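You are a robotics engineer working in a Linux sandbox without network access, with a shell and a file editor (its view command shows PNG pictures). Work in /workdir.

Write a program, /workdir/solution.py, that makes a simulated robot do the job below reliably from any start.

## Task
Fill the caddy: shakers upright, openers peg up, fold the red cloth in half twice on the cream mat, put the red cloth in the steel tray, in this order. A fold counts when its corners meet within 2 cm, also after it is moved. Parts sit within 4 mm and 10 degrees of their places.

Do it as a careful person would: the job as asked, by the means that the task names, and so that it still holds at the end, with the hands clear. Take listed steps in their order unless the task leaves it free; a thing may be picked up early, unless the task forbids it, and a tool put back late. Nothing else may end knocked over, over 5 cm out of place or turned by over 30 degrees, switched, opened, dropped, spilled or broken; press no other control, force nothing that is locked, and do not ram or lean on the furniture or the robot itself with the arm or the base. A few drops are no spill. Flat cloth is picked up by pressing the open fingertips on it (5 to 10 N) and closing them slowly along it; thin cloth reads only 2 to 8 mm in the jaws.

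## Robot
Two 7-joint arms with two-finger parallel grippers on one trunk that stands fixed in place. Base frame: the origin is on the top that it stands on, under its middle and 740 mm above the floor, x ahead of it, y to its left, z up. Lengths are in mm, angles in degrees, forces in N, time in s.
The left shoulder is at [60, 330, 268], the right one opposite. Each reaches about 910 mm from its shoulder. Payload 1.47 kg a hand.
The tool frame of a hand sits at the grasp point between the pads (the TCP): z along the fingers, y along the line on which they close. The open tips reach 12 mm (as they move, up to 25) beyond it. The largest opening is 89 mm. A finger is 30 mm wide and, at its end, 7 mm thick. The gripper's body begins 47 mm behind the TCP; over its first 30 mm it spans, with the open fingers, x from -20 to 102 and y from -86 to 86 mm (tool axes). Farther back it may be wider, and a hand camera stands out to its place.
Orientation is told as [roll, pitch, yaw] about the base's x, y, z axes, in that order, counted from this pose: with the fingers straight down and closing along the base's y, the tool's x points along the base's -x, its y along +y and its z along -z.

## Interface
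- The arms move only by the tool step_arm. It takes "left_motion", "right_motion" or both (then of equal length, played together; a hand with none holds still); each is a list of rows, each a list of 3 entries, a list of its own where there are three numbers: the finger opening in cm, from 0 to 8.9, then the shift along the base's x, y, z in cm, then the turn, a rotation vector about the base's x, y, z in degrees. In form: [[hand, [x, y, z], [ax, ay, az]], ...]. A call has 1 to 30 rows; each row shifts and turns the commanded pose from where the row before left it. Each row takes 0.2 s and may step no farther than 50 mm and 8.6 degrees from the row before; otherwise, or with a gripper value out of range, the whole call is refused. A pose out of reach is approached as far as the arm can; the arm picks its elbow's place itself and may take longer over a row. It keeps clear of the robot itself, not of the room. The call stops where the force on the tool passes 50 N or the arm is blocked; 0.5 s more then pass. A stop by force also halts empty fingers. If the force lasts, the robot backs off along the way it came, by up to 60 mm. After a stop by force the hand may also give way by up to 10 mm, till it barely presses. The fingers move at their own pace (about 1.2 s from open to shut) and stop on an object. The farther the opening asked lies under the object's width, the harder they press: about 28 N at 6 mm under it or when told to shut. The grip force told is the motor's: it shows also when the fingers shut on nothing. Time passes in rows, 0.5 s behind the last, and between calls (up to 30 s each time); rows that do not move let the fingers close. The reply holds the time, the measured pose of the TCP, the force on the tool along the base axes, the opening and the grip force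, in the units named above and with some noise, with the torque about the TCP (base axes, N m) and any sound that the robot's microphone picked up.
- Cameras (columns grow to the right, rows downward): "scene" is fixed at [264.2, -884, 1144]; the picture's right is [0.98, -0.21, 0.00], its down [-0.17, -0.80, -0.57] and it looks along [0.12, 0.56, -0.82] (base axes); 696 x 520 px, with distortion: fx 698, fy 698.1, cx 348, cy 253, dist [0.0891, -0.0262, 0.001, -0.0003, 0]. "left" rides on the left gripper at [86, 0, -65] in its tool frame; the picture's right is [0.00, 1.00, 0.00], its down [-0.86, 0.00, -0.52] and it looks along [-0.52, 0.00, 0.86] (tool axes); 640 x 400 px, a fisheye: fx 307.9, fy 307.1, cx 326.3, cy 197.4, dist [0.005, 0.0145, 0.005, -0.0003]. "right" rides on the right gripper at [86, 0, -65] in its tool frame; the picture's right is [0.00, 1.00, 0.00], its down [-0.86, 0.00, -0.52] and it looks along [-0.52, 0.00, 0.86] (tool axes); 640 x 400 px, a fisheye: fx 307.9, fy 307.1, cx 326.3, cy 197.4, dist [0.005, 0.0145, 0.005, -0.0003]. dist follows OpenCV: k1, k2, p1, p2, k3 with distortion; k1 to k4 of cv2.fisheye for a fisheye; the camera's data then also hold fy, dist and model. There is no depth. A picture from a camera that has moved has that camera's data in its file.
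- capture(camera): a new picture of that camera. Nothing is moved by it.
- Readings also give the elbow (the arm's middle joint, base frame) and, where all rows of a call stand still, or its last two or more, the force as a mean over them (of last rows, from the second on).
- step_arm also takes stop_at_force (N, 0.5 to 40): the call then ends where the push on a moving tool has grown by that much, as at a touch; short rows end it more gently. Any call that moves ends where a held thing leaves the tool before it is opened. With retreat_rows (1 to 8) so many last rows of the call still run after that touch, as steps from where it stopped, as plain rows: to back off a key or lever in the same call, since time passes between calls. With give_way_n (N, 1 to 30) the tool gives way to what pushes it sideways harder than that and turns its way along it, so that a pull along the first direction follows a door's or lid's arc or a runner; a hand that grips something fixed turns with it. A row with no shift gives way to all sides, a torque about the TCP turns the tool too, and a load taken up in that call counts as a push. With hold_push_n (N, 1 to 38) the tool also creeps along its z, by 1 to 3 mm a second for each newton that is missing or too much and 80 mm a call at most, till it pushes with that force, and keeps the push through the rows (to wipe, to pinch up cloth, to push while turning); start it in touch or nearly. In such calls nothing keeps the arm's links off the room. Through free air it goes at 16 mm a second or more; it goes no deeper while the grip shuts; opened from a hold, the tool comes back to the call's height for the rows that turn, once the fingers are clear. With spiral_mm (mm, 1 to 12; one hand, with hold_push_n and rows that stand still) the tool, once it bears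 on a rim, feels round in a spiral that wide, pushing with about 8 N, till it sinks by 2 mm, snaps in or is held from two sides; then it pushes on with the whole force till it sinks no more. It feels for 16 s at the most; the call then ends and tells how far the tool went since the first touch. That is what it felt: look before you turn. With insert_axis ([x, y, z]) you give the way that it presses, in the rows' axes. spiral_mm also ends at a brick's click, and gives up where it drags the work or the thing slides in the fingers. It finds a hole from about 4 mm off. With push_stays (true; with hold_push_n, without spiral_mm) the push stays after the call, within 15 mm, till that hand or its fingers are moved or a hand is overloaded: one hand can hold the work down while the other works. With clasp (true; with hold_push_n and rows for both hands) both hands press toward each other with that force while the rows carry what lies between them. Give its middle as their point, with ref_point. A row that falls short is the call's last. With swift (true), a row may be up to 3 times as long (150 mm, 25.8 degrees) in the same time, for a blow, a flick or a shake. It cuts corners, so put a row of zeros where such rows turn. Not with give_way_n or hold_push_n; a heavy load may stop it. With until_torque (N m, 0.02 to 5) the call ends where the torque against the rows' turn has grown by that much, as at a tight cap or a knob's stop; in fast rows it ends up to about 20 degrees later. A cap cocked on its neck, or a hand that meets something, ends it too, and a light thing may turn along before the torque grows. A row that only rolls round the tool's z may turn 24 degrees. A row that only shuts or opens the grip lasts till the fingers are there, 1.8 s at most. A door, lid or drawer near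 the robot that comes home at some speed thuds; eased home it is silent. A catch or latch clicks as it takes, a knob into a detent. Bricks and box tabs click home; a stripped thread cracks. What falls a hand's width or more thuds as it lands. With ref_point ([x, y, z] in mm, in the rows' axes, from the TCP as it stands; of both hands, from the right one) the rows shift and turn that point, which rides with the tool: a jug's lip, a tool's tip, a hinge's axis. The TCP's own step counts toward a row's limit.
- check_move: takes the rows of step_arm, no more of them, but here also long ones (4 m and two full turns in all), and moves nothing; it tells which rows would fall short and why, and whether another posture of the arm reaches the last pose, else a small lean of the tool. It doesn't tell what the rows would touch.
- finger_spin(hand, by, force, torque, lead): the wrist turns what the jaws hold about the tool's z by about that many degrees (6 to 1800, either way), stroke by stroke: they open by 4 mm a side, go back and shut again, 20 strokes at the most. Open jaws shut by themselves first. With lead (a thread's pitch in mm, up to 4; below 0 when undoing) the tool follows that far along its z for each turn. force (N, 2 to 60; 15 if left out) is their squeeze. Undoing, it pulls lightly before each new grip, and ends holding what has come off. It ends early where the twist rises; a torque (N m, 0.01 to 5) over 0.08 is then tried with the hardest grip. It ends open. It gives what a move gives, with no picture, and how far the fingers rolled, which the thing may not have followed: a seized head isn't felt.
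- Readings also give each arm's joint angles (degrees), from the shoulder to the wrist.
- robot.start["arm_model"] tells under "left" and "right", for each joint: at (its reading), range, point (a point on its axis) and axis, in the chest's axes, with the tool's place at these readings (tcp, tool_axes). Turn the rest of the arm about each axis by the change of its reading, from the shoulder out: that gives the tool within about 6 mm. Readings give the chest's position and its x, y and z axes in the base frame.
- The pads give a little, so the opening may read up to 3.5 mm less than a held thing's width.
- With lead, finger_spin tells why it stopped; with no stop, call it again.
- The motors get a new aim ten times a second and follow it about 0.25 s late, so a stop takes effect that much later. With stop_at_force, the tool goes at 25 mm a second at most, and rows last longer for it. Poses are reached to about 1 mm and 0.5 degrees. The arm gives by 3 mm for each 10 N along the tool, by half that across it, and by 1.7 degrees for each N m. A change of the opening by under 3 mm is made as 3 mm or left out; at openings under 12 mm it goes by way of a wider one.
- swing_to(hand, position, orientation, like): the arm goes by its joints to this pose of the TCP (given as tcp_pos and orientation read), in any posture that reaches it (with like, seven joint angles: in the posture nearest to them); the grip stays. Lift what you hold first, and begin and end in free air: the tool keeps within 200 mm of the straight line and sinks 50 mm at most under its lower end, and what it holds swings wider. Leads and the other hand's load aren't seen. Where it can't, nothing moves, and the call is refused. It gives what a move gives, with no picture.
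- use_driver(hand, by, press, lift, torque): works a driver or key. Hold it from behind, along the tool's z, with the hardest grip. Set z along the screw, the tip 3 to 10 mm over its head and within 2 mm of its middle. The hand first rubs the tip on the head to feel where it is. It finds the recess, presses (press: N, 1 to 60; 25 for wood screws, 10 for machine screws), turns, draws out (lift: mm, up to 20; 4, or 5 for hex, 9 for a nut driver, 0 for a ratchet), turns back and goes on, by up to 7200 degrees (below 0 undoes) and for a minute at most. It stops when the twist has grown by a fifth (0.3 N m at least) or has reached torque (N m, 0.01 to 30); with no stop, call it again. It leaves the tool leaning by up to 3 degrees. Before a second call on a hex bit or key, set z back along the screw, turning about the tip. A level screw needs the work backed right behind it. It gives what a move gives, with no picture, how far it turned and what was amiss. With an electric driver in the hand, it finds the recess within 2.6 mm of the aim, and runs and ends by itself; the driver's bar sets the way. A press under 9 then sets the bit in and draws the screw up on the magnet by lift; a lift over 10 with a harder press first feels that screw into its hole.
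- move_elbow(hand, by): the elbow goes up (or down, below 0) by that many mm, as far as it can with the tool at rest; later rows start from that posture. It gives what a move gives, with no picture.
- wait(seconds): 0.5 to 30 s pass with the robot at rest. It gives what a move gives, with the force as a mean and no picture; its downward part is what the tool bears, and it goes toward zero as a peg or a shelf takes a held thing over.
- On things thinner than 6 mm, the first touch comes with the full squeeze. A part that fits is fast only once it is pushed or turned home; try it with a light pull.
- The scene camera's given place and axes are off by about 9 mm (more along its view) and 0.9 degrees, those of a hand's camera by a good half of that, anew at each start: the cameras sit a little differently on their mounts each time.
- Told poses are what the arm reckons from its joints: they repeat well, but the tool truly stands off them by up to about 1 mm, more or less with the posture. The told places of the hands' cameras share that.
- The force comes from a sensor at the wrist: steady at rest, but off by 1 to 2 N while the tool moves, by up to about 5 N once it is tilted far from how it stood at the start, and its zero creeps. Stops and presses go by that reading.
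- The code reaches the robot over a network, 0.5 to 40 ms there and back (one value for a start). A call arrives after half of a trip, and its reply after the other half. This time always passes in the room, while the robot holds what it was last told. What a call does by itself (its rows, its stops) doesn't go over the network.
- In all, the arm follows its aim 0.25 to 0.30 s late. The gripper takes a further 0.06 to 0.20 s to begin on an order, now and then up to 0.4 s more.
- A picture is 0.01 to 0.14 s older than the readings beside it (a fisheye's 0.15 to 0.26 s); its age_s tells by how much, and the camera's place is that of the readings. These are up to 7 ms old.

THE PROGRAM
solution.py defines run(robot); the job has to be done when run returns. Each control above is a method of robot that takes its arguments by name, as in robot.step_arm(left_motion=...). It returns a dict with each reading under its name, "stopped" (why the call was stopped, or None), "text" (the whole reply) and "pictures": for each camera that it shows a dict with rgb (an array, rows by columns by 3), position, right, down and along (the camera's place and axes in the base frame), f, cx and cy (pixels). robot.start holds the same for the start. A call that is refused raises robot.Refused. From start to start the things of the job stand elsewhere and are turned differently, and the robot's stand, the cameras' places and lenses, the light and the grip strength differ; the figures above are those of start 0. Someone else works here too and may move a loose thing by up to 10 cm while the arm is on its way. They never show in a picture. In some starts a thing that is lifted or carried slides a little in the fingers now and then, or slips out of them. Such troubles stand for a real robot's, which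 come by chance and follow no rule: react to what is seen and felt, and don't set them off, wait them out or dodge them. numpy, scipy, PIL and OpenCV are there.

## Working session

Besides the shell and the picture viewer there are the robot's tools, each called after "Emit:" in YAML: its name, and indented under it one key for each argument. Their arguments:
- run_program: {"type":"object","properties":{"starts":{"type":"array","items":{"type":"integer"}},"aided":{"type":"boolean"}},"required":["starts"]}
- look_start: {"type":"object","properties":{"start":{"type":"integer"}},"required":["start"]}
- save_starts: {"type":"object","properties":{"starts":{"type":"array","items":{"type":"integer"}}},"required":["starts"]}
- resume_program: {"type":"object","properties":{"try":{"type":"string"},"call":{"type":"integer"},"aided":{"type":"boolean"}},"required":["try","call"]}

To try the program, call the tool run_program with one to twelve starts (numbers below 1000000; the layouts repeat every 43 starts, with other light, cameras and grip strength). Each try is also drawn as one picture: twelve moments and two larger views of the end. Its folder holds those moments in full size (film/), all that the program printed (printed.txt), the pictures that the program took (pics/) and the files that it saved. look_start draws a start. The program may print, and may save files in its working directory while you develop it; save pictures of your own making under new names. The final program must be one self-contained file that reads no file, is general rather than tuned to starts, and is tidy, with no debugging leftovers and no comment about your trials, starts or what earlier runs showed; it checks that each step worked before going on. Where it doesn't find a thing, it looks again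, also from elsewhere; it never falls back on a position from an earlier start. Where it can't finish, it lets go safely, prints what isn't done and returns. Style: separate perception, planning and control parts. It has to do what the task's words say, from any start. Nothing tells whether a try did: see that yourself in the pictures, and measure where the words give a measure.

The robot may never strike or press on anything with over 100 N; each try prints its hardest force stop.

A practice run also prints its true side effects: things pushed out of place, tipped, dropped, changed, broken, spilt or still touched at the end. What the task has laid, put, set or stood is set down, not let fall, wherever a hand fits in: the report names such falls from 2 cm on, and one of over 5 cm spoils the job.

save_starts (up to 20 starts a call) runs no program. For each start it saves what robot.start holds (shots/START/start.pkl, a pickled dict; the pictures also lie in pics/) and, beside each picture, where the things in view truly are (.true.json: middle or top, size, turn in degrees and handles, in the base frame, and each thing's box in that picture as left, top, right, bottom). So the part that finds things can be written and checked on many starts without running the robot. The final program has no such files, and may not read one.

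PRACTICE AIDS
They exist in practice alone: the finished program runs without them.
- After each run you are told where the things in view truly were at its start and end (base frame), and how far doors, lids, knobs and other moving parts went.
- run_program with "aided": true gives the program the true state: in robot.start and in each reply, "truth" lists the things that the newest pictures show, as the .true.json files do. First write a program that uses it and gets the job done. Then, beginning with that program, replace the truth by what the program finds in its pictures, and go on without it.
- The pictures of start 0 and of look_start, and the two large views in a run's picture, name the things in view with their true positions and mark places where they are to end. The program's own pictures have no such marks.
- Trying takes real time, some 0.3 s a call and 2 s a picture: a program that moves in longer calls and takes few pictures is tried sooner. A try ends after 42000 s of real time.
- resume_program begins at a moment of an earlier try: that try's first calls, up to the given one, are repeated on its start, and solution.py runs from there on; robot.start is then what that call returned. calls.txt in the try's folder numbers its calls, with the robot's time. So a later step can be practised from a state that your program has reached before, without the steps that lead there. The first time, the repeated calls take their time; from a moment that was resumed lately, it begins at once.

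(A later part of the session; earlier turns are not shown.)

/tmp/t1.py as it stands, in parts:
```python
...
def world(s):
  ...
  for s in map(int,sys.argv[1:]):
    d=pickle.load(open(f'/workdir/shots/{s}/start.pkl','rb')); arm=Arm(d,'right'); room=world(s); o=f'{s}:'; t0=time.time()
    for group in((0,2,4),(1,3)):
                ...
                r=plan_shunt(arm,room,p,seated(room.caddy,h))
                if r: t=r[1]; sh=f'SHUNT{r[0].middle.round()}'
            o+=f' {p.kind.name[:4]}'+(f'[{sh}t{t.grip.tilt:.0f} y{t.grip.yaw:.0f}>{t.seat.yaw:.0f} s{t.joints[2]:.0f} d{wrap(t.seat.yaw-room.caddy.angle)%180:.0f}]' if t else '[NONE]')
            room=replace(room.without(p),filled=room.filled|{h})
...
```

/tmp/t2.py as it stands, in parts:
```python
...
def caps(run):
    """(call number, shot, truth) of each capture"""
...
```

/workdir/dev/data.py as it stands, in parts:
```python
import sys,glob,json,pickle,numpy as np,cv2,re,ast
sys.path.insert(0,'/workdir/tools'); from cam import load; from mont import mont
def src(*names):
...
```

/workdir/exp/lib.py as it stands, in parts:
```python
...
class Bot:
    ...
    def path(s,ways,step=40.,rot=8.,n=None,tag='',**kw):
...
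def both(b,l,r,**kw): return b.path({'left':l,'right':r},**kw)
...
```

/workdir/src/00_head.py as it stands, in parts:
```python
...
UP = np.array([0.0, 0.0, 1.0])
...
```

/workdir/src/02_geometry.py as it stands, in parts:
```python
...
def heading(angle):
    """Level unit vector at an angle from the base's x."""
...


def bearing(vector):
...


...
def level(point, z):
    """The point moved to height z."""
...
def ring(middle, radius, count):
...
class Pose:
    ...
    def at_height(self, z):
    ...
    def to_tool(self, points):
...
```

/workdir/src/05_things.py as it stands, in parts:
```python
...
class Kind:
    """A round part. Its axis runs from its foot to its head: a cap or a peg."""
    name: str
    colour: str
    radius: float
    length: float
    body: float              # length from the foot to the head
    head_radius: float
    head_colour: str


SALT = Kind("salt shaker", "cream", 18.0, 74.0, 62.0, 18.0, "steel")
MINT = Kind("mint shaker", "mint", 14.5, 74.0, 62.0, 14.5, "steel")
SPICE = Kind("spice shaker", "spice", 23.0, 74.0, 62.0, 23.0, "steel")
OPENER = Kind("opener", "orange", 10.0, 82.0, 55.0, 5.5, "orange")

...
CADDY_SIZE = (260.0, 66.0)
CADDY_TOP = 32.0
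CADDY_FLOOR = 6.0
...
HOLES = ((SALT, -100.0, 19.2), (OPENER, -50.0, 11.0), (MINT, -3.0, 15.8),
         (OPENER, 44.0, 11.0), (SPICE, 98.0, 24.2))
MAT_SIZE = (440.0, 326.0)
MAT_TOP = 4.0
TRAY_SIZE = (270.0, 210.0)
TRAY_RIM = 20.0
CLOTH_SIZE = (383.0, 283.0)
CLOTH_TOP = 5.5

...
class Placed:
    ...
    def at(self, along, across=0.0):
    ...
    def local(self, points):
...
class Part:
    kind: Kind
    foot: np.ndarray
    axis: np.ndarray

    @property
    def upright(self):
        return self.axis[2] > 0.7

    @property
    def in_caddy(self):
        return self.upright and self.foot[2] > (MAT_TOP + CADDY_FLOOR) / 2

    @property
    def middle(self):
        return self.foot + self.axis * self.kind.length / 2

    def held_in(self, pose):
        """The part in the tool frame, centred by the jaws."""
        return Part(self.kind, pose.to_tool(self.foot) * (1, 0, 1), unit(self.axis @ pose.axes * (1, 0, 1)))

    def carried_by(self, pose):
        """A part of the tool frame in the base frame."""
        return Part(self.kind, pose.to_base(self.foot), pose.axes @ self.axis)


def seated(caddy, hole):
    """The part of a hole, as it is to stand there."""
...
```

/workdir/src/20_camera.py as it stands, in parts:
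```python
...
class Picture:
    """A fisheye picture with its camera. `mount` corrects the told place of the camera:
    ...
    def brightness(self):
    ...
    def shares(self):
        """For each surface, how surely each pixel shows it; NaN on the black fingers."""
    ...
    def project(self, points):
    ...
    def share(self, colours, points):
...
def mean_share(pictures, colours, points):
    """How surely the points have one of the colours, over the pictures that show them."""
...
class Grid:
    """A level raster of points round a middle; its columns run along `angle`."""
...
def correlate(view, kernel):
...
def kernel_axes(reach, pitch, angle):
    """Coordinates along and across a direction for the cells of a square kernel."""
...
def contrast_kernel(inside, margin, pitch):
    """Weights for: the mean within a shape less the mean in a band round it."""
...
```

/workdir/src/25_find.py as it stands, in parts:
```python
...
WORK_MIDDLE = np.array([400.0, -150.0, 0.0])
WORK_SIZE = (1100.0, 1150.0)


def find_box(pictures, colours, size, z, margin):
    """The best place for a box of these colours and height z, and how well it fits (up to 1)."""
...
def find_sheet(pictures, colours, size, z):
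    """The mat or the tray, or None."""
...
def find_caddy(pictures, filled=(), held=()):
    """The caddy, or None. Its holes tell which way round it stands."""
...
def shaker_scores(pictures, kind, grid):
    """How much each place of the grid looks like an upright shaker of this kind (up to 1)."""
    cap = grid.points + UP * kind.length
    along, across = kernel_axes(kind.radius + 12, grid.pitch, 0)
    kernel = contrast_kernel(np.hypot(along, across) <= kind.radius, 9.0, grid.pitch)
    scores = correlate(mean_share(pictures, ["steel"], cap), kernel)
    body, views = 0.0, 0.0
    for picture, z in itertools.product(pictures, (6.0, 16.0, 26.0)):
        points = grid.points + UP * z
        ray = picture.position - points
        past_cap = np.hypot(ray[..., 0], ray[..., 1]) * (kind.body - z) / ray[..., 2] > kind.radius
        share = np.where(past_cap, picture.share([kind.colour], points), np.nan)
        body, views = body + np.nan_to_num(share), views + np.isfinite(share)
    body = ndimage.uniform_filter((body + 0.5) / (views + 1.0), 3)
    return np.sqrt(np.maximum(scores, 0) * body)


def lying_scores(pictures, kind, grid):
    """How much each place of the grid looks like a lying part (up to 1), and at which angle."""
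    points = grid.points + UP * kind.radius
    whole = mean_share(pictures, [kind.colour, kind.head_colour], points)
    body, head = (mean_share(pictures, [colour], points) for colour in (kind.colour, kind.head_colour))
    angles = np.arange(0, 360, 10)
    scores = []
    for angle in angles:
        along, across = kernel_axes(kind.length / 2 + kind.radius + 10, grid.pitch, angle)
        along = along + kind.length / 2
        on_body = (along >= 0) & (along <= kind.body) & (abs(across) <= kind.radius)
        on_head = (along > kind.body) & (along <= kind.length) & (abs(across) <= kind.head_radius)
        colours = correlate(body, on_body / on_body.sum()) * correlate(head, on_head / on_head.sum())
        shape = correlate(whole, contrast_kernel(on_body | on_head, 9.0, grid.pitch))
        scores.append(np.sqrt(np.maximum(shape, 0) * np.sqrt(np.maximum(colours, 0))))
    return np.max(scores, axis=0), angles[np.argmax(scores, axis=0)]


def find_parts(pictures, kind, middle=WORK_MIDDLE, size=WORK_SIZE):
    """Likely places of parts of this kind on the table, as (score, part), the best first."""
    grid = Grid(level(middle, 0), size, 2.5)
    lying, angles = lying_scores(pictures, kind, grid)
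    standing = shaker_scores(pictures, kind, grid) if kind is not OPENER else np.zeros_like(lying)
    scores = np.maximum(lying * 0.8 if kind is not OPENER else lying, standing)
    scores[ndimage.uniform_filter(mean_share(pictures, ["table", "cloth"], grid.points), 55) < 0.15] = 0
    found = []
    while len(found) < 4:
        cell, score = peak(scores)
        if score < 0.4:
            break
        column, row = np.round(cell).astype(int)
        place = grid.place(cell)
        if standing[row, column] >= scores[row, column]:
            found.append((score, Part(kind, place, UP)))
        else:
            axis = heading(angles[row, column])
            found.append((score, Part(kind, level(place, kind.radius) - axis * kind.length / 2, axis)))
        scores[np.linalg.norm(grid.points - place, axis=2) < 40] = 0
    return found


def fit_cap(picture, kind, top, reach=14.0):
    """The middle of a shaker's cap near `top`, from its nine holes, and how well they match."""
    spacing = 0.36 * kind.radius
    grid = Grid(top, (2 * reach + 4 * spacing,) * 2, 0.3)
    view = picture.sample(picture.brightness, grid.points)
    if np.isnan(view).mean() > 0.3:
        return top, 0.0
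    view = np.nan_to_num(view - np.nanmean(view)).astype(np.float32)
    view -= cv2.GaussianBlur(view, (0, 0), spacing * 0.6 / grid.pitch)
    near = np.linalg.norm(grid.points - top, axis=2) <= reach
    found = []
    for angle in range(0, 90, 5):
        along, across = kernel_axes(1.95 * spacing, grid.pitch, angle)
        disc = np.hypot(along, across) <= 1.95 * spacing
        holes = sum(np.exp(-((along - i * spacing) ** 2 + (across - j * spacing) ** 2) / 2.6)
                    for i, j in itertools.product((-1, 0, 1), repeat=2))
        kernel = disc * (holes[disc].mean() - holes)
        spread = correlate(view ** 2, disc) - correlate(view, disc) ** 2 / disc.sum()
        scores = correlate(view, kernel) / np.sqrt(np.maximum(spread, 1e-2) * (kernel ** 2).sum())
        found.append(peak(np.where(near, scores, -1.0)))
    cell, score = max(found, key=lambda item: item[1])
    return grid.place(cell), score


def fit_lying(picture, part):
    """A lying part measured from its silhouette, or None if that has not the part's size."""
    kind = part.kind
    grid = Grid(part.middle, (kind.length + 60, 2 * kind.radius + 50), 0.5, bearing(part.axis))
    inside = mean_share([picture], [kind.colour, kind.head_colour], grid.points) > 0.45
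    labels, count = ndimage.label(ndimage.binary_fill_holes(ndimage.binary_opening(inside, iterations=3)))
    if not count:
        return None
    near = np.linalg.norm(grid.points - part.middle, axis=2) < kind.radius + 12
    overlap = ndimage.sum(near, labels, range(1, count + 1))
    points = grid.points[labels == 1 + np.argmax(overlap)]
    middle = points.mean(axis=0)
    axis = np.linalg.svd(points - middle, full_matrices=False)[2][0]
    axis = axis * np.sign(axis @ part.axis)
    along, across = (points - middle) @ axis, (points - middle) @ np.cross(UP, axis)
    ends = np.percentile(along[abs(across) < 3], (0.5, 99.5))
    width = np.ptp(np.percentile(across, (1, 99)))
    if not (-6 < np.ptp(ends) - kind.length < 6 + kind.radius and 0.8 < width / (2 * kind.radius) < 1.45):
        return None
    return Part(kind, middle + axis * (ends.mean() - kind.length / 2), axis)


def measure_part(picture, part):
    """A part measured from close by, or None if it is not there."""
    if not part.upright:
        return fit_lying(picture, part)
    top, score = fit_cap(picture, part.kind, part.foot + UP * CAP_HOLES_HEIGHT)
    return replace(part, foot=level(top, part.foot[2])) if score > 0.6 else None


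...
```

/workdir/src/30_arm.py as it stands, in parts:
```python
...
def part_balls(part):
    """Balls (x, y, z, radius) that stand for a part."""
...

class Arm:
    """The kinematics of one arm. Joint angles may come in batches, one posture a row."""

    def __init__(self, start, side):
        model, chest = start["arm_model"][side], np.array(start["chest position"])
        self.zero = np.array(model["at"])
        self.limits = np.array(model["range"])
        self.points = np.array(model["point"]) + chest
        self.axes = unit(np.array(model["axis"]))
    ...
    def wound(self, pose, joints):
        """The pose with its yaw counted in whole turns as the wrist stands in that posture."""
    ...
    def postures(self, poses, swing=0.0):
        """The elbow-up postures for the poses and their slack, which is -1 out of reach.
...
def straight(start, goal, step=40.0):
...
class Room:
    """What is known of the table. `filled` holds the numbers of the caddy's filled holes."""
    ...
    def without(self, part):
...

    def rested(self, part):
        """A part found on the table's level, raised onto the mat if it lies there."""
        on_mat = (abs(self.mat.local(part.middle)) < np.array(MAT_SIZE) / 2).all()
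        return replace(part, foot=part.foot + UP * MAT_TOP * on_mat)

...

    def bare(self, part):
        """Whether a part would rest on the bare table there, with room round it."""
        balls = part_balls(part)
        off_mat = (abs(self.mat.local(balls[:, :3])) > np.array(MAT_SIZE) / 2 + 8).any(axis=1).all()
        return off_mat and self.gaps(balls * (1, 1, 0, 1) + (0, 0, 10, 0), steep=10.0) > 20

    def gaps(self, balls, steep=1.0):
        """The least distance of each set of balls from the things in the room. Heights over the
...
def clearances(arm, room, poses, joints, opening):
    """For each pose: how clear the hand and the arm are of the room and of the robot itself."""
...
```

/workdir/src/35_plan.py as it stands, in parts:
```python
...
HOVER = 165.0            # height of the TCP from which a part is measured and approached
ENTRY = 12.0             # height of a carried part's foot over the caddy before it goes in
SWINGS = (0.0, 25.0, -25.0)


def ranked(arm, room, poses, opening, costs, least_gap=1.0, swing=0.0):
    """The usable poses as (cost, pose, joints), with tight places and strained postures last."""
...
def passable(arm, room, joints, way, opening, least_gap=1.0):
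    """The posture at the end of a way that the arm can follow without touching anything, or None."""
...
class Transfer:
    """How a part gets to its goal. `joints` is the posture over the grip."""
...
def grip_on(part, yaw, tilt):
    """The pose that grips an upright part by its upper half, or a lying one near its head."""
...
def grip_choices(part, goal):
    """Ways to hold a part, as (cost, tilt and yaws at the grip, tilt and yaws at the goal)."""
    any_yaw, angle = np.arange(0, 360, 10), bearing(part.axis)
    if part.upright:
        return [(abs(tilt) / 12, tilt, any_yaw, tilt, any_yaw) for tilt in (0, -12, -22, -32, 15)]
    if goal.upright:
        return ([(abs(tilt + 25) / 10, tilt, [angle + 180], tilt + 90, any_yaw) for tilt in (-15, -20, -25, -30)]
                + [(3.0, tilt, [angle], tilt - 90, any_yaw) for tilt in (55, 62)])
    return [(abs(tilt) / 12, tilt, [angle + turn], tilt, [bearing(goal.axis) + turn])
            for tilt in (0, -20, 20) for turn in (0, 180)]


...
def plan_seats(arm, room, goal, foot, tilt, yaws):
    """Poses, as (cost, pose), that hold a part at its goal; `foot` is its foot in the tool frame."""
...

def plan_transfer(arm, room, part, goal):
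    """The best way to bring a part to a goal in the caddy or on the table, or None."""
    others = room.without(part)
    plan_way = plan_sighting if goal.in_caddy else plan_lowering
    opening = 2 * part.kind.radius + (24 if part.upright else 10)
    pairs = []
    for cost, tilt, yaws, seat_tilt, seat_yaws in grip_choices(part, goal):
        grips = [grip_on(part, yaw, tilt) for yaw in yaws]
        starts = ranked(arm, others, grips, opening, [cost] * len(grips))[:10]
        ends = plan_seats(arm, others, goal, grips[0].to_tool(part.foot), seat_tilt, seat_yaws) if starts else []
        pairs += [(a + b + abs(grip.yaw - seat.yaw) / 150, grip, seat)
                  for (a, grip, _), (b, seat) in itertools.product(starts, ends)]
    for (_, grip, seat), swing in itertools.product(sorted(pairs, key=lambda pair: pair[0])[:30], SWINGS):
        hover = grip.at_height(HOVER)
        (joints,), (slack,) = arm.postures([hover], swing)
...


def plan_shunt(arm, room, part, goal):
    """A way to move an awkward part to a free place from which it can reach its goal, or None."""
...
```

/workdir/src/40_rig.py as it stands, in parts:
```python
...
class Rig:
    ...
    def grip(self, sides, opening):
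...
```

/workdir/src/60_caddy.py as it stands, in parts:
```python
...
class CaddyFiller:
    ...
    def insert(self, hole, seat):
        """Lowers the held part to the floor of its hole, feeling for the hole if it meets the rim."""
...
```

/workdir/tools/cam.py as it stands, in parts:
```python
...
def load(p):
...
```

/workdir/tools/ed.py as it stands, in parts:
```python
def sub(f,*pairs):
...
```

View /workdir/view/m1.png

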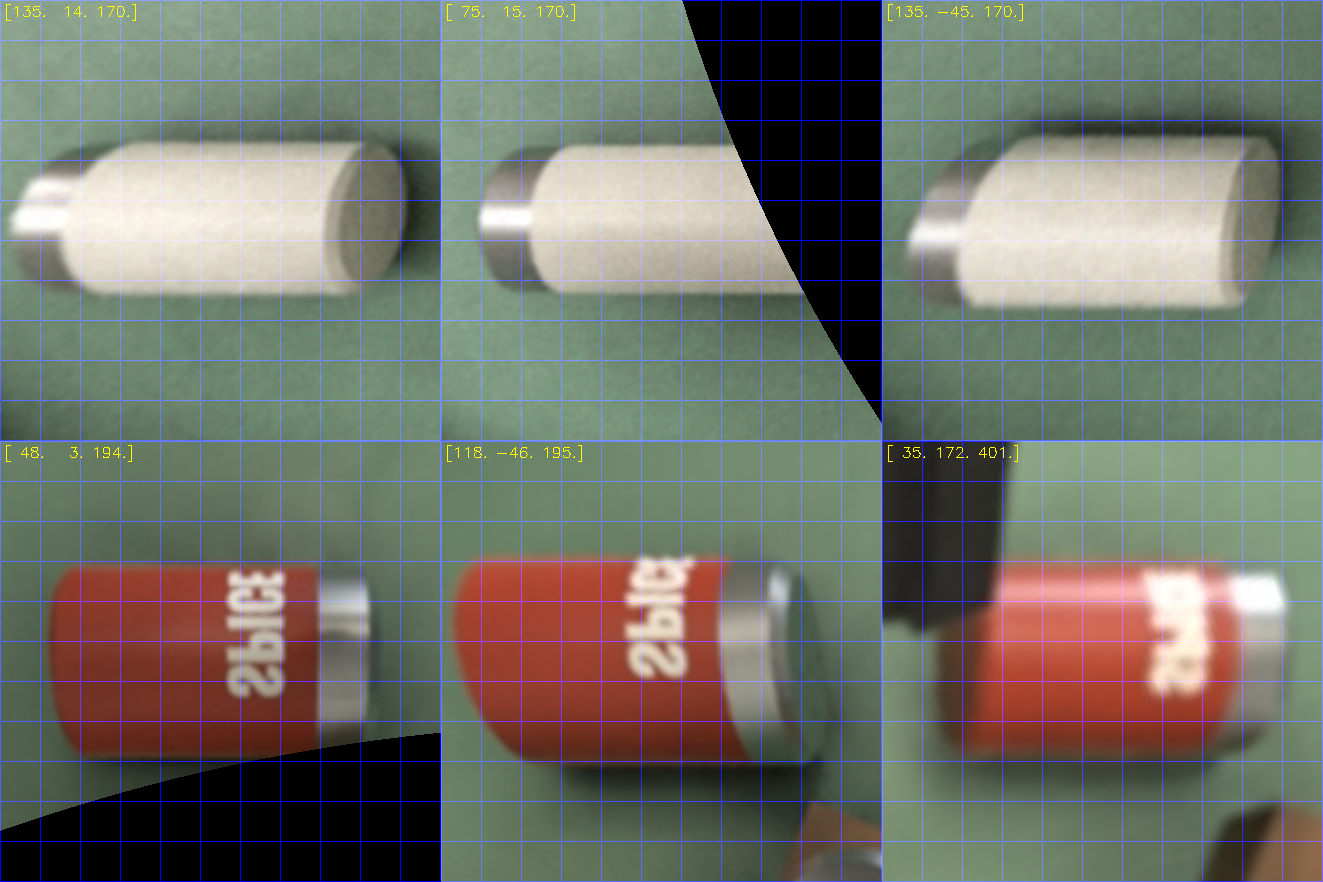

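```bash
cd /workdir; cat tools/ed.py; cat > /tmp/e1.py <<'E'
import sys; sys.path.insert(0,'/workdir/tools')
from ed import sub
sub('05_things.py',
('''    colour: str
    radius: float
    length: float
    body: float              # length from the foot to the head
''','''    colours: tuple           # that its body may show
    radius: float
    length: float
    body: float              # length from the foot to the head
'''),
('"salt shaker", "cream",','"salt shaker", ("cream", "steel"),'),
('"mint shaker", "mint",','"mint shaker", ("mint",),'),
('"spice shaker", "spice",','"spice shaker", ("spice",),'),
('"opener", "orange",','"opener", ("orange",),'),
('''    @property
    def in_caddy(self):
        return self.upright and self.foot[2] > (MAT_TOP + CADDY_FLOOR) / 2
''','''    @property
    def in_caddy(self):
        return self.upright and self.foot[2] == CADDY_FLOOR
'''),
('''    def held_in(self, pose):''','''    def circle(self, along, radius, count):
        """Points round the axis, at a distance from the foot."""
        aside = heading(bearing(self.axis) + 90)
        return self.foot + ring(UP * along, radius, count) @ np.array([aside, np.cross(self.axis, aside), self.axis])

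    def shifted(self, shift, turn):
        """The part moved, and turned about the upright through its middle."""
        axis = Rotation.from_euler("z", turn, degrees=True).apply(self.axis)
        return Part(self.kind, self.middle + shift - axis * self.kind.length / 2, axis)

    def held_in(self, pose):'''))
sub('30_arm.py',
(('    kind = part.kind\n    aside = heading','class Arm:'),'''    rims = [part.circle(along, part.kind.radius - 4, 8) for along in np.linspace(4, part.kind.length - 4, 4)]
    return np.c_[np.concatenate(rims), np.full(32, 4.0)]


'''))
sub('25_find.py',
('picture.share([kind.colour], points), np.nan)','picture.share(kind.colours[:1], points), np.nan)'),
(('def lying_scores','def fit_cap'),'''def lying_scores(pictures, kind, grid):
    """How much each place of the grid looks like the body of a lying part (up to 1), and at which angle."""
    view = mean_share(pictures, kind.colours, grid.points + UP * kind.radius)
    angles = np.arange(0, 180, 12)
    scores = []
    for angle in angles:
        along, across = kernel_axes(kind.length / 2 + kind.radius + 10, grid.pitch, angle)
        inside = (abs(along) <= kind.body / 2) & (abs(across) <= kind.radius)
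        scores.append(correlate(view, contrast_kernel(inside, 9.0, grid.pitch)))
    return np.max(scores, axis=0), angles[np.argmax(scores, axis=0)]


def draw_part(picture, part):
    """The window of a picture in which a part would show, and in it the masks of its body,
    of its head and of a band round both."""
    kind = part.kind
    pieces = [(3, -7, kind.length + 7, kind.radius + 7), (2, kind.body, kind.length, kind.head_radius),
              (1, 0, kind.body, kind.radius)]
    if (picture.position - part.foot) @ part.axis > kind.body:
        pieces[1:] = pieces[:0:-1]
    outlines = [picture.project(np.concatenate([part.circle(end, radius, 16) for end in ends]))
                for _, *ends, radius in pieces]
    size = picture.brightness.shape[::-1]
    low, high = (np.clip(bound(outlines[0], axis=0), 0, size).astype(int) for bound in (np.min, np.max))
    canvas = np.zeros((high - low)[::-1] + 1, np.uint8)
    for (label, *_), outline in zip(pieces, outlines):
        cv2.fillConvexPoly(canvas, cv2.convexHull(np.int32((outline - low) * 16)), label, shift=4)
    return np.s_[low[1]:high[1], low[0]:high[0]], [canvas[:-1, :-1] == label for label in (1, 2, 3)]


def likeness(pictures, part):
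    """How well a part, drawn into the pictures, agrees with them (up to 1)."""
    kind = part.kind
    samples = []
    for picture in pictures:
        window, (body, head, band) = draw_part(picture, part)
        table, own, head_colour = (sum(picture.shares[colour][window] for colour in colours)
                                   for colours in (["table"], kind.colours, [kind.head_colour]))
        matt = body | head if part.upright or kind is OPENER else body      # a lying cap mirrors the table
        shade = picture.brightness[window]
        shade = shade[head] - np.median(shade[body]) if body.any() else np.zeros(0)
        samples.append((table[matt], own[band], own[body], head_colour[head], shade))
    values = [np.concatenate(sample) for sample in zip(*samples)]
    values = [value[np.isfinite(value)] for value in values]
    if min(map(len, values)) < 20:
        return 0.0
    on_table, spill, body_share, head_share = (value.mean() for value in values[:4])
    score = (1 - on_table - spill) * np.sqrt(min(body_share / 0.4, 1) * min(head_share / 0.4, 1))
    if kind is SALT and not part.upright:                                   # only its shade tells the cap from the foot
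        score *= np.clip(0.6 - 2 * np.median(values[4]), 0.6, 1)
    return float(score)


def fit_part(pictures, part, steps):
    """The part shifted and turned, in ever smaller steps, to agree best with the pictures; and its likeness."""
    best = likeness(pictures, part)
    for step in steps:
        moves = [(heading(bearing(part.axis) + angle) * step, 0.0) for angle in (0, 90, 180, 270)]
        moves += [] if part.upright else [(np.zeros(3), turn * step) for turn in (-2, 2)]
        for _ in range(4):
            trials = [part.shifted(*move) for move in moves]
            scores = [likeness(pictures, trial) for trial in trials]
            if max(scores) <= best:
                break
            best, part = max(scores), trials[int(np.argmax(scores))]
    return part, best


def peaks(scores, grid, count):
    """The highest separate peaks of the scores on a grid, as (row, column) cells."""
    scores, cells = scores.copy(), []
    while len(cells) < count and scores.max() > 0.2:
        cells.append(np.unravel_index(np.argmax(scores), scores.shape))
        scores[np.linalg.norm(grid.points - grid.points[cells[-1]], axis=2) < 30] = 0
    return cells


def find_parts(pictures, kind, floor, middle=WORK_MIDDLE, size=WORK_SIZE):
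    """The parts of this kind that the pictures show, the surest first.
    floor(points) tells the height on which a part would rest there."""
    grid = Grid(level(middle, 0), size, 2.5)
    near_table = ndimage.uniform_filter(mean_share(pictures, ["table", "cloth"], grid.points), 55) > 0.15
    grid.points[..., 2] = floor(grid.points)
    lying, angles = lying_scores(pictures, kind, grid)
    guesses = []
    for cell in peaks(lying * near_table, grid, 4):
        for axis in (heading(angles[cell]), -heading(angles[cell])):
            guesses.append(Part(kind, grid.points[cell] + UP * kind.radius - axis * kind.body / 2, axis))
    if kind is not OPENER:
        standing = shaker_scores(pictures, kind, grid) * near_table * (grid.points[..., 2] < CADDY_TOP)
        guesses += [Part(kind, grid.points[cell], UP) for cell in peaks(standing, grid, 3)]
    found = []
    for part, score in sorted((fit_part(pictures, guess, (4.0, 2.0)) for guess in guesses), key=lambda fit: -fit[1]):
        if score > 0.55 and all(np.linalg.norm(part.middle - other.middle) > 1.8 * kind.radius for other in found):
            found.append(part)
    return found


'''),
(('def fit_lying','def measure_part'),''),
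('''        return fit_lying(picture, part)
''','''        part, score = fit_part([picture], part, (4.0, 2.0, 1.0, 0.5))
        return part if score > 0.7 else None
'''))
sub('30_arm.py',
(('    def rested','    def bare'),'''    def floor(self, points):
        """The height on which a part would rest at the points."""
        boxes = ((self.mat, MAT_SIZE, MAT_TOP), (self.tray, TRAY_SIZE, TRAY_FLOOR), (self.caddy, CADDY_SIZE, CADDY_TOP))
        return np.max([top * (abs(box.local(points)) < np.array(size) / 2).all(axis=-1)
                       for box, size, top in boxes], axis=0)

'''))
sub('05_things.py',('TRAY_RIM = 20.0\n','TRAY_RIM = 20.0\nTRAY_FLOOR = 4.0\n'))
E
python3 /tmp/e1.py; cat > /tmp/t6.py <<'E'
exec(open('/tmp/t2.py').read().split("if __name__")[0])
def tparts(T):
    out=[]
    for t in T:
        for k in(SALT,MINT,SPICE,OPENER):
            if t['name'] in(k.name,'peg '+k.name): out.append((k,np.array(t['centre']),t))
    return out
def test(run,ks):
    C=caps(run); mount,table=pickle.load(open(run+'/mount.pkl','rb')); ks=ks or sorted(C)[:5]; P=[Picture(C[k][0],mount,table) for k in ks]
    room=Room(); room.mat=find_sheet(P,["cream","cloth"],MAT_SIZE,MAT_TOP); room.tray=find_sheet(P,["steel"],TRAY_SIZE,18); room.caddy=find_caddy(P)
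    T=tparts([t for k in ks for t in C[k][1]]); o=run[5:]; t0=time.time()
    for kind in(SALT,MINT,SPICE,OPENER):
        o+=f' |{kind.name[:3]}'
        for p in find_parts(P,kind,room.floor)[:3]:
            d=min([np.linalg.norm(p.middle-c) for k,c,t in T if k is kind]+[999]); o+=f" {'U' if p.upright else 'L%d'%bearing(p.axis)}:{likeness(P,p):.2f}/{d:.0f}"
    print(o,round(time.time()-t0,1),flush=True)
if __name__=='__main__':
    for run,ks in(('runs/012_start4',(91,94,97)),('runs/012_start20',(29,32,35)),('runs/012_start23',(28,31,34))): test(run,ks)
    for run in sorted(glob.glob('runs/012*')):
        if '14' not in run: test(run,None)
E
python3 /tmp/t6.py
```

```text
def sub(f,*pairs):
    f='/workdir/src/'+f if not f.startswith('/') else f
    s=open(f).read()
    for a,b in pairs:
        if isinstance(a,tuple):
            i=s.index(a[0]); a=s[i:s.index(a[1],i+1)] if a[1] else s[i:]
        assert a in s,a
        s=s.replace(a,b)
    open(f,'w').write(s)
012_start4 |sal L132:0.61/342 |min |spi L-68:1.00/2 |ope L44:0.98/2 L44:0.97/2 5.9
012_start20 |sal L-156:0.90/1 |min U:0.82/2 |spi U:0.92/2 |ope L12:0.98/3 L48:0.97/3 6.1
012_start23 |sal U:0.84/2 |min U:0.87/4 L16:0.82/35 |spi L84:0.99/2 |ope L44:0.98/2 L48:0.98/4 6.4
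012_start10 |sal U:0.72/0 |min U:0.86/4 |spi U:0.94/3 |ope L52:0.97/3 L48:0.96/3 9.7
012_start20 |sal U:0.88/3 |min U:0.81/2 |spi U:0.92/2 |ope L12:0.99/3 L52:0.98/3 9.9
012_start22 |sal U:0.83/1 L32:0.58/412 |min U:0.80/4 |spi U:0.98/0 |ope L4:0.98/3 L-4:0.96/2 9.7
012_start23 |sal U:0.86/2 |min U:0.85/5 |spi U:0.95/4 |ope L48:0.93/2 L44:0.93/2 9.6
012_start29 |sal U:0.91/3 |min U:0.86/3 |spi U:0.96/2 |ope L0:0.96/2 L-7:0.96/3 9.2
012_start30 |sal U:0.79/2 |min U:0.87/0 L-156:0.68/35 L-156:0.65/26 |spi U:0.97/0 |ope L0:0.96/1 L3:0.96/2 9.6
012_start31 |sal U:0.85/1 L-156:0.69/742 |min U:0.74/3 |spi U:0.97/2 |ope L8:0.98/2 L0:0.96/3 11.6
012_start34 |sal U:0.86/3 |min U:0.72/5 |spi U:0.96/5 |ope L44:0.95/5 L48:0.94/3 11.6
012_start4 |sal U:0.86/2 |min U:0.82/1 |spi U:0.89/0 |ope L44:0.98/3 L44:0.98/1 9.6
012_start41 |sal U:0.76/1 L96:0.72/966 |min U:0.86/3 |spi U:0.97/0 |ope L0:0.97/2 L0:0.97/2 9.9
012_start5 |sal U:0.68/4 L92:0.66/831 |min U:0.84/2 |spi U:0.98/2 |ope L4:0.98/4 L4:0.97/3 10.0
```

```bash
cd /workdir; cat > /tmp/e2.py <<'E'
import sys; sys.path.insert(0,'/workdir/tools')
from ed import sub
sub('25_find.py',
('WORK_SIZE = (1100.0, 1150.0)\n','WORK_SIZE = (1100.0, 1150.0)\nPARTS_MIDDLE = np.array([410.0, -280.0, 0.0])\nPARTS_SIZE = (760.0, 760.0)\n'),
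('middle=WORK_MIDDLE, size=WORK_SIZE):\n    """The parts of','middle=PARTS_MIDDLE, size=PARTS_SIZE):\n    """The parts of'),
('''    found = []
    for part, score in sorted((fit_part(pictures, guess, (4.0, 2.0)) for guess in guesses), key=lambda fit: -fit[1]):
''','''    fits = [fit_part(pictures, guess, (4.0, 2.0)) for guess in guesses]
    # From one side a standing shaker looks like a lying one, so the lying one has to fit better.
    fits = [(part, score * (1.0 if part.upright or kind is OPENER else 0.85)) for part, score in fits]
    found = []
    for part, score in sorted(fits, key=lambda fit: -fit[1]):
'''),('> 1.8 * kind.radius for other','> kind.radius + 14 for other'))
E
python3 /tmp/e2.py; cat > /tmp/t7.py <<'E'
exec(open('/tmp/t1.py').read().split("if __name__")[0])
for s in map(int,sys.argv[1:]):
    rng=np.random.default_rng(s); d=pickle.load(open(f'/workdir/shots/{s}/start.pkl','rb')); arm=Arm(d,'right'); room=world(s)
    order=sorted((0,2,4),key=lambda h:np.linalg.norm(seated(room.caddy,h).foot-arm.shoulder)); k=s%3
    try:
        for h in order[:k]: room=replace(room.without([p for p in room.loose if p.kind is HOLES[h][0]][0]),filled=room.filled|{h})
        h=order[k]; p=[p for p in room.loose if p.kind is HOLES[h][0]][0]
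    except IndexError: continue
    room=room.without(p)
    for _ in range(200):
        a=heading(rng.uniform(0,360)); m=level(p.foot,p.kind.radius)+a*rng.uniform(0,55)+heading(bearing(a)+90)*rng.uniform(-50,50); q=Part(p.kind,m-37*a,a)
        b=part_balls(q)
        if room.gaps(b*(1,1,0,1)+(0,0,10,0),steep=10.)>0 and room.floor(m)==0: break
    room.loose+=(q,); g=seated(room.caddy,h); t0=time.time(); t=plan_transfer(arm,room,q,g); o=f't{t.grip.tilt:.0f}' if t else ''
    if not t:
        r=plan_shunt(arm,room,q,g); o=f'SHUNT{r[0].middle.round()}' if r else 'NONE'
        if not r: o+=' alone:'+str(plan_transfer(arm,replace(room,loose=(q,)),q,g) is not None or ('shunt' if plan_shunt(arm,replace(room,loose=(q,)),q,g) else 'no'))
    print(s,p.kind.name[:4],q.middle.round(),round(bearing(q.axis)),'gap',round(room.without(q).gaps(b*(1,1,0,1)+(0,0,10,0),steep=10.)),o,round(time.time()-t0,1),flush=True)
E
(timeout 550 python3 /tmp/t7.py $(seq 0 2 42) > /tmp/o1 &  timeout 550 python3 /tmp/t7.py $(seq 1 2 41) > /tmp/o2; wait); cat /tmp/o1 /tmp/o2
```

```text
0 salt [ 110. -255.   18.] -131 gap 54 NONE alone:no 40.1
2 spic [ 366. -275.   23.] 94 gap 5 t-25 1.0
4 mint [ 559. -199.   14.] 29 gap 1 t-25 0.8
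6 spic [ 427. -286.   23.] -166 gap 20 SHUNT[ 113. -197.   23.] 39.3
8 spic [ 435. -206.   23.] 172 gap 1 SHUNT[ 445. -228.   23.] 1.0
10 mint [ 459. -303.   14.] -16 gap 2 t-25 0.5
12 salt [ 255. -356.   18.] -119 gap 9 t55 0.4
14 spic [ 258. -251.   23.] -61 gap 10 t-25 0.6
16 mint [  44. -140.   14.] -156 gap 60 NONE alone:shunt 30.6
18 salt [ 46. -87.  18.] 144 gap 9 NONE alone:no 39.5
20 spic [ 393. -398.   23.] 101 gap 24 t-30 0.7
22 mint [ 231. -378.   14.] -125 gap 1 NONE alone:no 64.6
24 salt [ 389. -185.   18.] 119 gap 20 t-25 0.7
26 spic [ 447. -181.   23.] -132 gap 23 t-30 0.6
28 mint [ 438. -315.   14.] 12 gap 24 t-25 0.5
30 salt [ 197. -157.   18.] 85 gap 20 t-25 0.9
32 spic [ 449. -233.   23.] 58 gap 14 t-25 0.9
34 mint [ 281. -428.   14.] 1 gap 31 t-20 1.0
36 salt [ 454. -300.   18.] 51 gap 1 SHUNT[ 354. -454.   18.] 0.7
38 spic [ 216. -282.   23.] 175 gap 4 NONE alone:no 24.6
40 mint [ 360. -163.   14.] -131 gap 6 t-25 0.7
42 salt [ 325. -215.   18.] 82 gap 1 NONE alone:True 11.1
1 mint [ 363. -212.   14.] -176 gap 18 t-30 2.8
3 salt [ 122. -170.   18.] 31 gap 60 t-30 0.7
5 spic [ 387. -286.   23.] 103 gap 9 t-25 0.9
7 mint [ 353. -498.   14.] -135 gap 60 t-25 1.8
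9 salt [ 403. -316.   18.] -47 gap 8 t-25 0.7
11 spic [ 275. -209.   23.] 46 gap 12 t-25 0.7
13 mint [ 259. -318.   14.] 94 gap 27 t-25 0.6
15 salt [ 123. -286.   18.] -111 gap 53 NONE alone:no 52.2
17 spic [ 135. -163.   23.] -56 gap 43 t55 0.5
19 mint [ 142. -350.   14.] 151 gap 60 NONE alone:no 21.1
21 salt [  76. -233.   18.] -79 gap 60 NONE alone:no 70.5
23 salt [ 366. -205.   18.] 169 gap 13 t-30 1.2
25 mint [ 376. -391.   14.] 58 gap 34 t-20 0.5
27 salt [ 301. -394.   18.] -109 gap 49 t-30 0.6
29 salt [ 212. -338.   18.] 18 gap 27 t-30 0.4
31 mint [ 171. -195.   14.] -35 gap 60 NONE alone:no 36.1
33 salt [ 148. -266.   18.] 160 gap 19 NONE alone:no 110.2
35 spic [ 317. -271.   23.] -19 gap 2 NONE alone:no 18.8
37 mint [ 301. -254.   14.] -107 gap 12 t-15 3.9
39 spic [ 374. -246.   23.] -179 gap 0 NONE alone:True 10.6
41 spic [ 352. -380.   23.] -17 gap 1 NONE alone:no 21.1
```

```bash
cd /workdir; cat > /tmp/t8.py <<'E'
exec(open('/tmp/t7.py').read().split("for s in map")[0])
def case(s):
    rng=np.random.default_rng(s); d=pickle.load(open(f'/workdir/shots/{s%43}/start.pkl','rb')); arm=Arm(d,'right'); room=world(s%43)
    order=sorted((0,2,4),key=lambda h:np.linalg.norm(seated(room.caddy,h).foot-arm.shoulder)); k=s%3
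    for h in order[:k]: room=replace(room.without([p for p in room.loose if p.kind is HOLES[h][0]][0]),filled=room.filled|{h})
    h=order[k]; p=[p for p in room.loose if p.kind is HOLES[h][0]][0]
    room=room.without(p)
    for _ in range(200):
        a=heading(rng.uniform(0,360)); m=level(p.foot,p.kind.radius)+a*rng.uniform(0,55)+heading(bearing(a)+90)*rng.uniform(-50,50); q=Part(p.kind,m-37*a,a)
        b=part_balls(q)
        if room.gaps(b*(1,1,0,1)+(0,0,10,0),steep=10.)>0 and room.floor(m)==0 and np.linalg.norm((b[:,:3]-arm.shoulder)[:,:2],axis=1).min()>70: break
    room.loose+=(q,); return arm,room,q,h,p
if __name__=='__main__':
  for s in map(int,sys.argv[1:]):
    arm,room,q,h,p=case(s); o=room.without(q); print(s,q.kind.name[:4],p.foot.round(),q.middle.round(),round(bearing(q.axis)),'r',round(np.linalg.norm((q.middle-arm.shoulder)[:2])))
    for turn in(0,180):
        row=''
        for tilt in(-30,-20,0,20,40,55):
            g=grip_on(q,bearing(q.axis)+turn,tilt); best=[]
            for sw in(0,25,-25,50,-50):
                j,sl=arm.postures([g],sw); c=clearances(arm,o,[g],j,2*q.kind.radius+10)[0]; best.append((sl[0]>4,c if sl[0]>4 else -99,sl[0],sw))
            b=max(best); row+=f' t{tilt}:'+(f'c{b[1]:.0f}/s{b[2]:.0f}/{b[3]}' if b[0] else 'x')
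        print('   ',turn,row)
E
python3 /tmp/t8.py 0 16 18 22 38 15 19 21 31 33 35 41
```

```text
0 salt [ 154. -274.    0.] [ 194. -228.   18.] 6 r 168
    0  t-30:x t-20:x t0:x t20:c12/s10/-50 t40:c-13/s6/50 t55:c-28/s19/50
    180  t-30:c-4/s19/50 t-20:c-10/s12/50 t0:x t20:x t40:x t55:x
16 mint [  82. -167.    0.] [  44. -140.   14.] -156 r 191
    0  t-30:c29/s15/50 t-20:c27/s9/50 t0:x t20:x t40:c29/s6/-25 t55:x
    180  t-30:x t-20:x t0:x t20:c27/s9/50 t40:c29/s12/-50 t55:c28/s20/50
18 salt [  65. -128.    0.] [ 46. -87.  18.] 144 r 243
    0  t-30:x t-20:c16/s5/50 t0:c-24/s9/50 t20:c-54/s21/25 t40:c-61/s14/-25 t55:c-54/s14/-25
    180  t-30:c-55/s29/50 t-20:c-54/s22/-50 t0:c-39/s9/50 t20:c-23/s5/50 t40:c18/s4/50 t55:c18/s5/-50
22 mint [ 205. -329.    0.] [ 231. -378.   14.] -125 r 177
    0  t-30:c-4/s12/-50 t-20:c-11/s7/-50 t0:x t20:x t40:c-24/s5/50 t55:c-39/s5/50
    180  t-30:x t-20:x t0:x t20:c7/s7/-50 t40:c-12/s13/50 t55:c-23/s18/-50
38 spic [ 232. -261.    0.] [ 216. -282.   23.] 175 r 164
    0  t-30:c-16/s18/50 t-20:c-15/s10/50 t0:x t20:x t40:x t55:x
    180  t-30:x t-20:x t0:x t20:c-15/s9/-50 t40:x t55:c-15/s17/50
15 salt [ 153. -249.    0.] [ 193. -274.   18.] 16 r 144
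    0  t-30:x t-20:x t0:x t20:c2/s9/50 t40:x t55:c3/s13/50
    180  t-30:c3/s16/50 t-20:c2/s9/50 t0:x t20:x t40:x t55:x
19 mint [ 176. -394.    0.] [ 184. -367.   14.] 22 r 129
    0  t-30:x t-20:x t0:x t20:x t40:c29/s5/50 t55:c7/s15/-50
    180  t-30:c13/s12/-50 t-20:c27/s4/-50 t0:x t20:x t40:x t55:x
21 salt [  49. -204.    0.] [  53. -145.   18.] 32 r 185
    0  t-30:x t-20:x t0:x t20:c34/s10/25 t40:c37/s10/50 t55:c41/s20/50
    180  t-30:c35/s17/50 t-20:c34/s11/50 t0:x t20:x t40:x t55:c29/s4/50
31 mint [ 158. -207.    0.] [ 171. -195.   14.] -35 r 175
    0  t-30:c29/s5/-50 t-20:x t0:x t20:x t40:c18/s13/-25 t55:c-7/s13/50
    180  t-30:c-3/s9/50 t-20:c19/s4/50 t0:x t20:x t40:c3/s10/-25 t55:c-29/s11/-50
33 salt [ 191. -239.    0.] [ 148. -266.   18.] 160 r 108
    0  t-30:c6/s5/50 t-20:x t0:x t20:x t40:x t55:x
    180  t-30:x t-20:x t0:x t20:x t40:c1/s10/-50 t55:c-29/s10/50
35 spic [ 328. -222.    0.] [ 317. -271.   23.] -19 r 263
    0  t-30:c-5/s6/25 t-20:c-5/s6/-50 t0:c-6/s13/-50 t20:c-7/s12/-50 t40:c-9/s21/50 t55:c-15/s28/50
    180  t-30:c-7/s37/-50 t-20:c-7/s28/50 t0:c-6/s13/50 t20:c-5/s6/-50 t40:x t55:x
41 spic [ 322. -332.    0.] [ 352. -380.   23.] -17 r 296
    0  t-30:c-7/s17/-25 t-20:c-7/s16/0 t0:c-8/s14/-50 t20:c-9/s6/50 t40:c-10/s17/50 t55:c-15/s23/50
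    180  t-30:c-9/s47/-50 t-20:c-9/s37/-50 t0:c-8/s18/50 t20:c-7/s16/0 t40:c-6/s9/-25 t55:x
```

```bash
cd /workdir; cat > /tmp/e3.py <<'E'
import sys; sys.path.insert(0,'/workdir/tools')
from ed import sub
sub('35_plan.py',
('SWINGS = (0.0, 25.0, -25.0)\n','SWINGS = (0.0, 25.0, -25.0)\nWIDE_SWINGS = (*SWINGS, 55.0, -55.0)\n'),
('''    return [(abs(tilt) / 12, tilt, [angle + turn], tilt, [bearing(goal.axis) + turn])
            for tilt in (0, -20, 20) for turn in (0, 180)]
''','''    return [(abs(tilt) / 12, tilt, [angle + turn], tilt, [bearing(goal.axis) + turn])
            for tilt in (0, -20, -30, 20, 40, 55) for turn in (0, 180)]
'''),
(('def plan_transfer',None),'''def plan_grips(arm, room, part, tilt, yaws):
    """Grips to which the open hand can go straight down, as (cost, transfer without a seat, posture at the grip)."""
    opening = 2 * part.kind.radius + (24 if part.upright else 10)
    grips = [grip_on(part, yaw, tilt) for yaw in yaws]
    found = []
    for swing in WIDE_SWINGS:
        for cost, grip, _ in ranked(arm, room, grips, opening, [0] * len(grips), swing=swing)[:6]:
            hover = grip.at_height(HOVER)
            (joints,), (slack,) = arm.postures([hover], swing)
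            if slack > 4 and abs(arm.wound(hover, joints).yaw - hover.yaw) < 1:
                lowered = passable(arm, room, joints, [hover, *straight(hover, grip, 25.0)], opening)
                if lowered is not None:
                    yield cost + max(12 - abs(lowered[5]), 0) / 3, Transfer(grip, joints, opening, None), lowered


def plan_transfer(arm, room, part, goal):
    """The best way to bring a part to a goal in the caddy or on the table, or None."""
    others = room.without(part)
    plan_way = plan_sighting if goal.in_caddy else plan_lowering
    pairs = []
    for cost, tilt, yaws, seat_tilt, seat_yaws in grip_choices(part, goal):
        starts = list(itertools.islice(plan_grips(arm, others, part, tilt, yaws), 6))
        if starts:
            ends = plan_seats(arm, others, goal, starts[0][1].grip.to_tool(part.foot), seat_tilt, seat_yaws)
            pairs += [(cost + a + b + abs(start.grip.yaw - seat.yaw) / 150, replace(start, seat=seat), posture)
                      for (a, start, posture), (b, seat) in itertools.product(starts, ends)]
    for _, transfer, posture in sorted(pairs, key=lambda pair: pair[0])[:40]:
        if plan_way(arm, others, part.held_in(transfer.grip), transfer.grip, posture, transfer.seat) is not None:
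            return transfer
    return None


def plan_shunt(arm, room, part, goal):
    """A way to move an awkward part to a free place from which it can reach its goal, or None."""
    others = room.without(part)
    if not any(next(plan_grips(arm, others, part, tilt, yaws), None) for _, tilt, yaws, *_ in grip_choices(part, part)):
        return None
    moved = []
    for place in Grid(room.caddy.at(0), (500, 500), 35.0, room.caddy.angle).points.reshape(-1, 3):
        away = heading(bearing(place - arm.shoulder))
        if room.caddy.local(place)[1] * room.caddy.local(room.mat.middle)[1] > 0:
            moved.append(Part(part.kind, level(place, 0), UP) if part.upright else
                         Part(part.kind, level(place, part.kind.radius) - away * part.kind.length / 2, away))
    moved.sort(key=lambda there: np.linalg.norm(there.middle - part.middle) / 3
               + abs(np.linalg.norm(level(there.middle - arm.shoulder, 0)) - 360))
    for there in itertools.islice(filter(others.bare, moved), 10):
        transfer = plan_transfer(arm, room, part, there)
        if transfer is not None and plan_transfer(arm, others, there, goal) is not None:
            return there, transfer
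    return None
'''))
sub('35_plan.py',('''    grips = [grip_on(part, yaw, tilt) for yaw in yaws]
    found = []
''','''    grips = [grip_on(part, yaw, tilt) for yaw in yaws]
'''))
E
python3 /tmp/e3.py; cat > /tmp/t9.py <<'E'
exec(open('/tmp/t8.py').read().split("if __name__")[0])
for s in map(int,sys.argv[1:]):
    try: arm,room,q,h,p=case(s)
    except IndexError: continue
    g=seated(room.caddy,h); t0=time.time(); t=plan_transfer(arm,room,q,g); o=f't{t.grip.tilt:.0f}' if t else ''
    if not t:
        r=plan_shunt(arm,room,q,g); o=f'SHUNT{r[0].middle.round()} t{r[1].grip.tilt}' if r else 'NONE'
        if not r: o+=' alone:'+str(plan_transfer(arm,replace(room,loose=(q,)),q,g) is not None or ('shunt' if plan_shunt(arm,replace(room,loose=(q,)),q,g) else 'no'))
        print(s,p.kind.name[:4],q.middle.round(),round(bearing(q.axis)),'r',round(np.linalg.norm((q.middle-arm.shoulder)[:2])),o,round(time.time()-t0,1),flush=True)
E
(timeout 550 python3 /tmp/t9.py $(seq 0 2 85) > /tmp/o1 &  timeout 550 python3 /tmp/t9.py $(seq 1 2 85) > /tmp/o2; wait); cat /tmp/o1 /tmp/o2
```

```text
0 salt [ 194. -228.   18.] 6 r 168 SHUNT[ 169. -243.   18.] t20 4.8
6 spic [ 427. -286.   23.] -166 r 369 SHUNT[ 442. -309.   23.] t40 5.4
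8 spic [ 435. -206.   23.] 172 r 395 SHUNT[ 430. -243.   23.] t40 2.1
16 mint [  44. -140.   14.] -156 r 191 NONE alone:shunt 11.9
18 salt [ 46. -87.  18.] 144 r 243 NONE alone:no 13.1
22 mint [ 231. -378.   14.] -125 r 177 SHUNT[ 420. -347.   14.] t20 2.2
36 salt [ 454. -300.   18.] 51 r 396 SHUNT[ 351. -514.   18.] t0 2.1
38 spic [ 216. -282.   23.] 175 r 164 NONE alone:no 1.4
42 salt [ 325. -215.   18.] 82 r 288 NONE alone:True 2.6
48 salt [ 104. -230.   18.] 140 r 109 NONE alone:no 13.2
52 mint [ 202. -392.   14.] -138 r 155 NONE alone:shunt 9.4
56 spic [ 449. -203.   23.] -99 r 409 SHUNT[ 419. -203.   23.] t0 2.4
60 salt [ 200. -223.   18.] 117 r 177 SHUNT[ 171. -258.   18.] t20 2.5
62 spic [ 401. -328.   23.] -141 r 341 NONE alone:no 1.3
66 spic [ 454. -236.   23.] -27 r 405 SHUNT[ 185. -627.   23.] t0 2.2
68 spic [ 481. -329.   23.] -135 r 421 NONE alone:no 1.4
70 mint [ 412. -341.   14.] 75 r 352 SHUNT[ 367. -517.   14.] t20 2.1
74 spic [ 402. -210.   23.] -167 r 363 NONE alone:True 1.7
78 salt [ 220. -258.   18.] -59 r 175 NONE alone:no 7.3
82 mint [ 296. -324.   14.] -1 r 236 NONE alone:no 1.4
84 salt [ 239. -348.   18.] -42 r 180 NONE alone:True 4.3
33 salt [ 148. -266.   18.] 160 r 108 NONE alone:no 1.3
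35 spic [ 317. -271.   23.] -19 r 263 NONE alone:no 1.3
39 spic [ 374. -246.   23.] -179 r 325 NONE alone:True 1.7
41 spic [ 352. -380.   23.] -17 r 296 NONE alone:no 1.3
43 mint [ 120. -135.   14.] -125 r 204 NONE alone:shunt 10.5
45 salt [ 116. -136.   18.] -154 r 202 NONE alone:shunt 13.4
57 salt [ 152. -220.   18.] -114 r 143 NONE alone:shunt 32.7
59 spic [ 267. -228.   23.] -148 r 231 NONE alone:shunt 10.5
61 mint [ 237. -273.   14.] -154 r 186 NONE alone:shunt 9.8
63 salt [ 208. -323.   18.] -158 r 148 SHUNT[ 415. -502.   18.] t20 2.9
67 mint [ 202. -329.   14.] 149 r 142 NONE alone:shunt 9.7
69 salt [ 157. -292.   18.] -151 r 104 NONE alone:shunt 5.5
73 mint [ 164. -304.   14.] 177 r 108 NONE alone:no 1.3
77 salt [ 329. -376.   18.] -77 r 273 SHUNT[ 287. -608.   18.] t0 2.4
79 mint [ 375. -356.   14.] -29 r 316 SHUNT[ 351. -514.   14.] t20 2.1
83 spic [ 212. -351.   23.] 114 r 154 NONE alone:shunt 10.5
```

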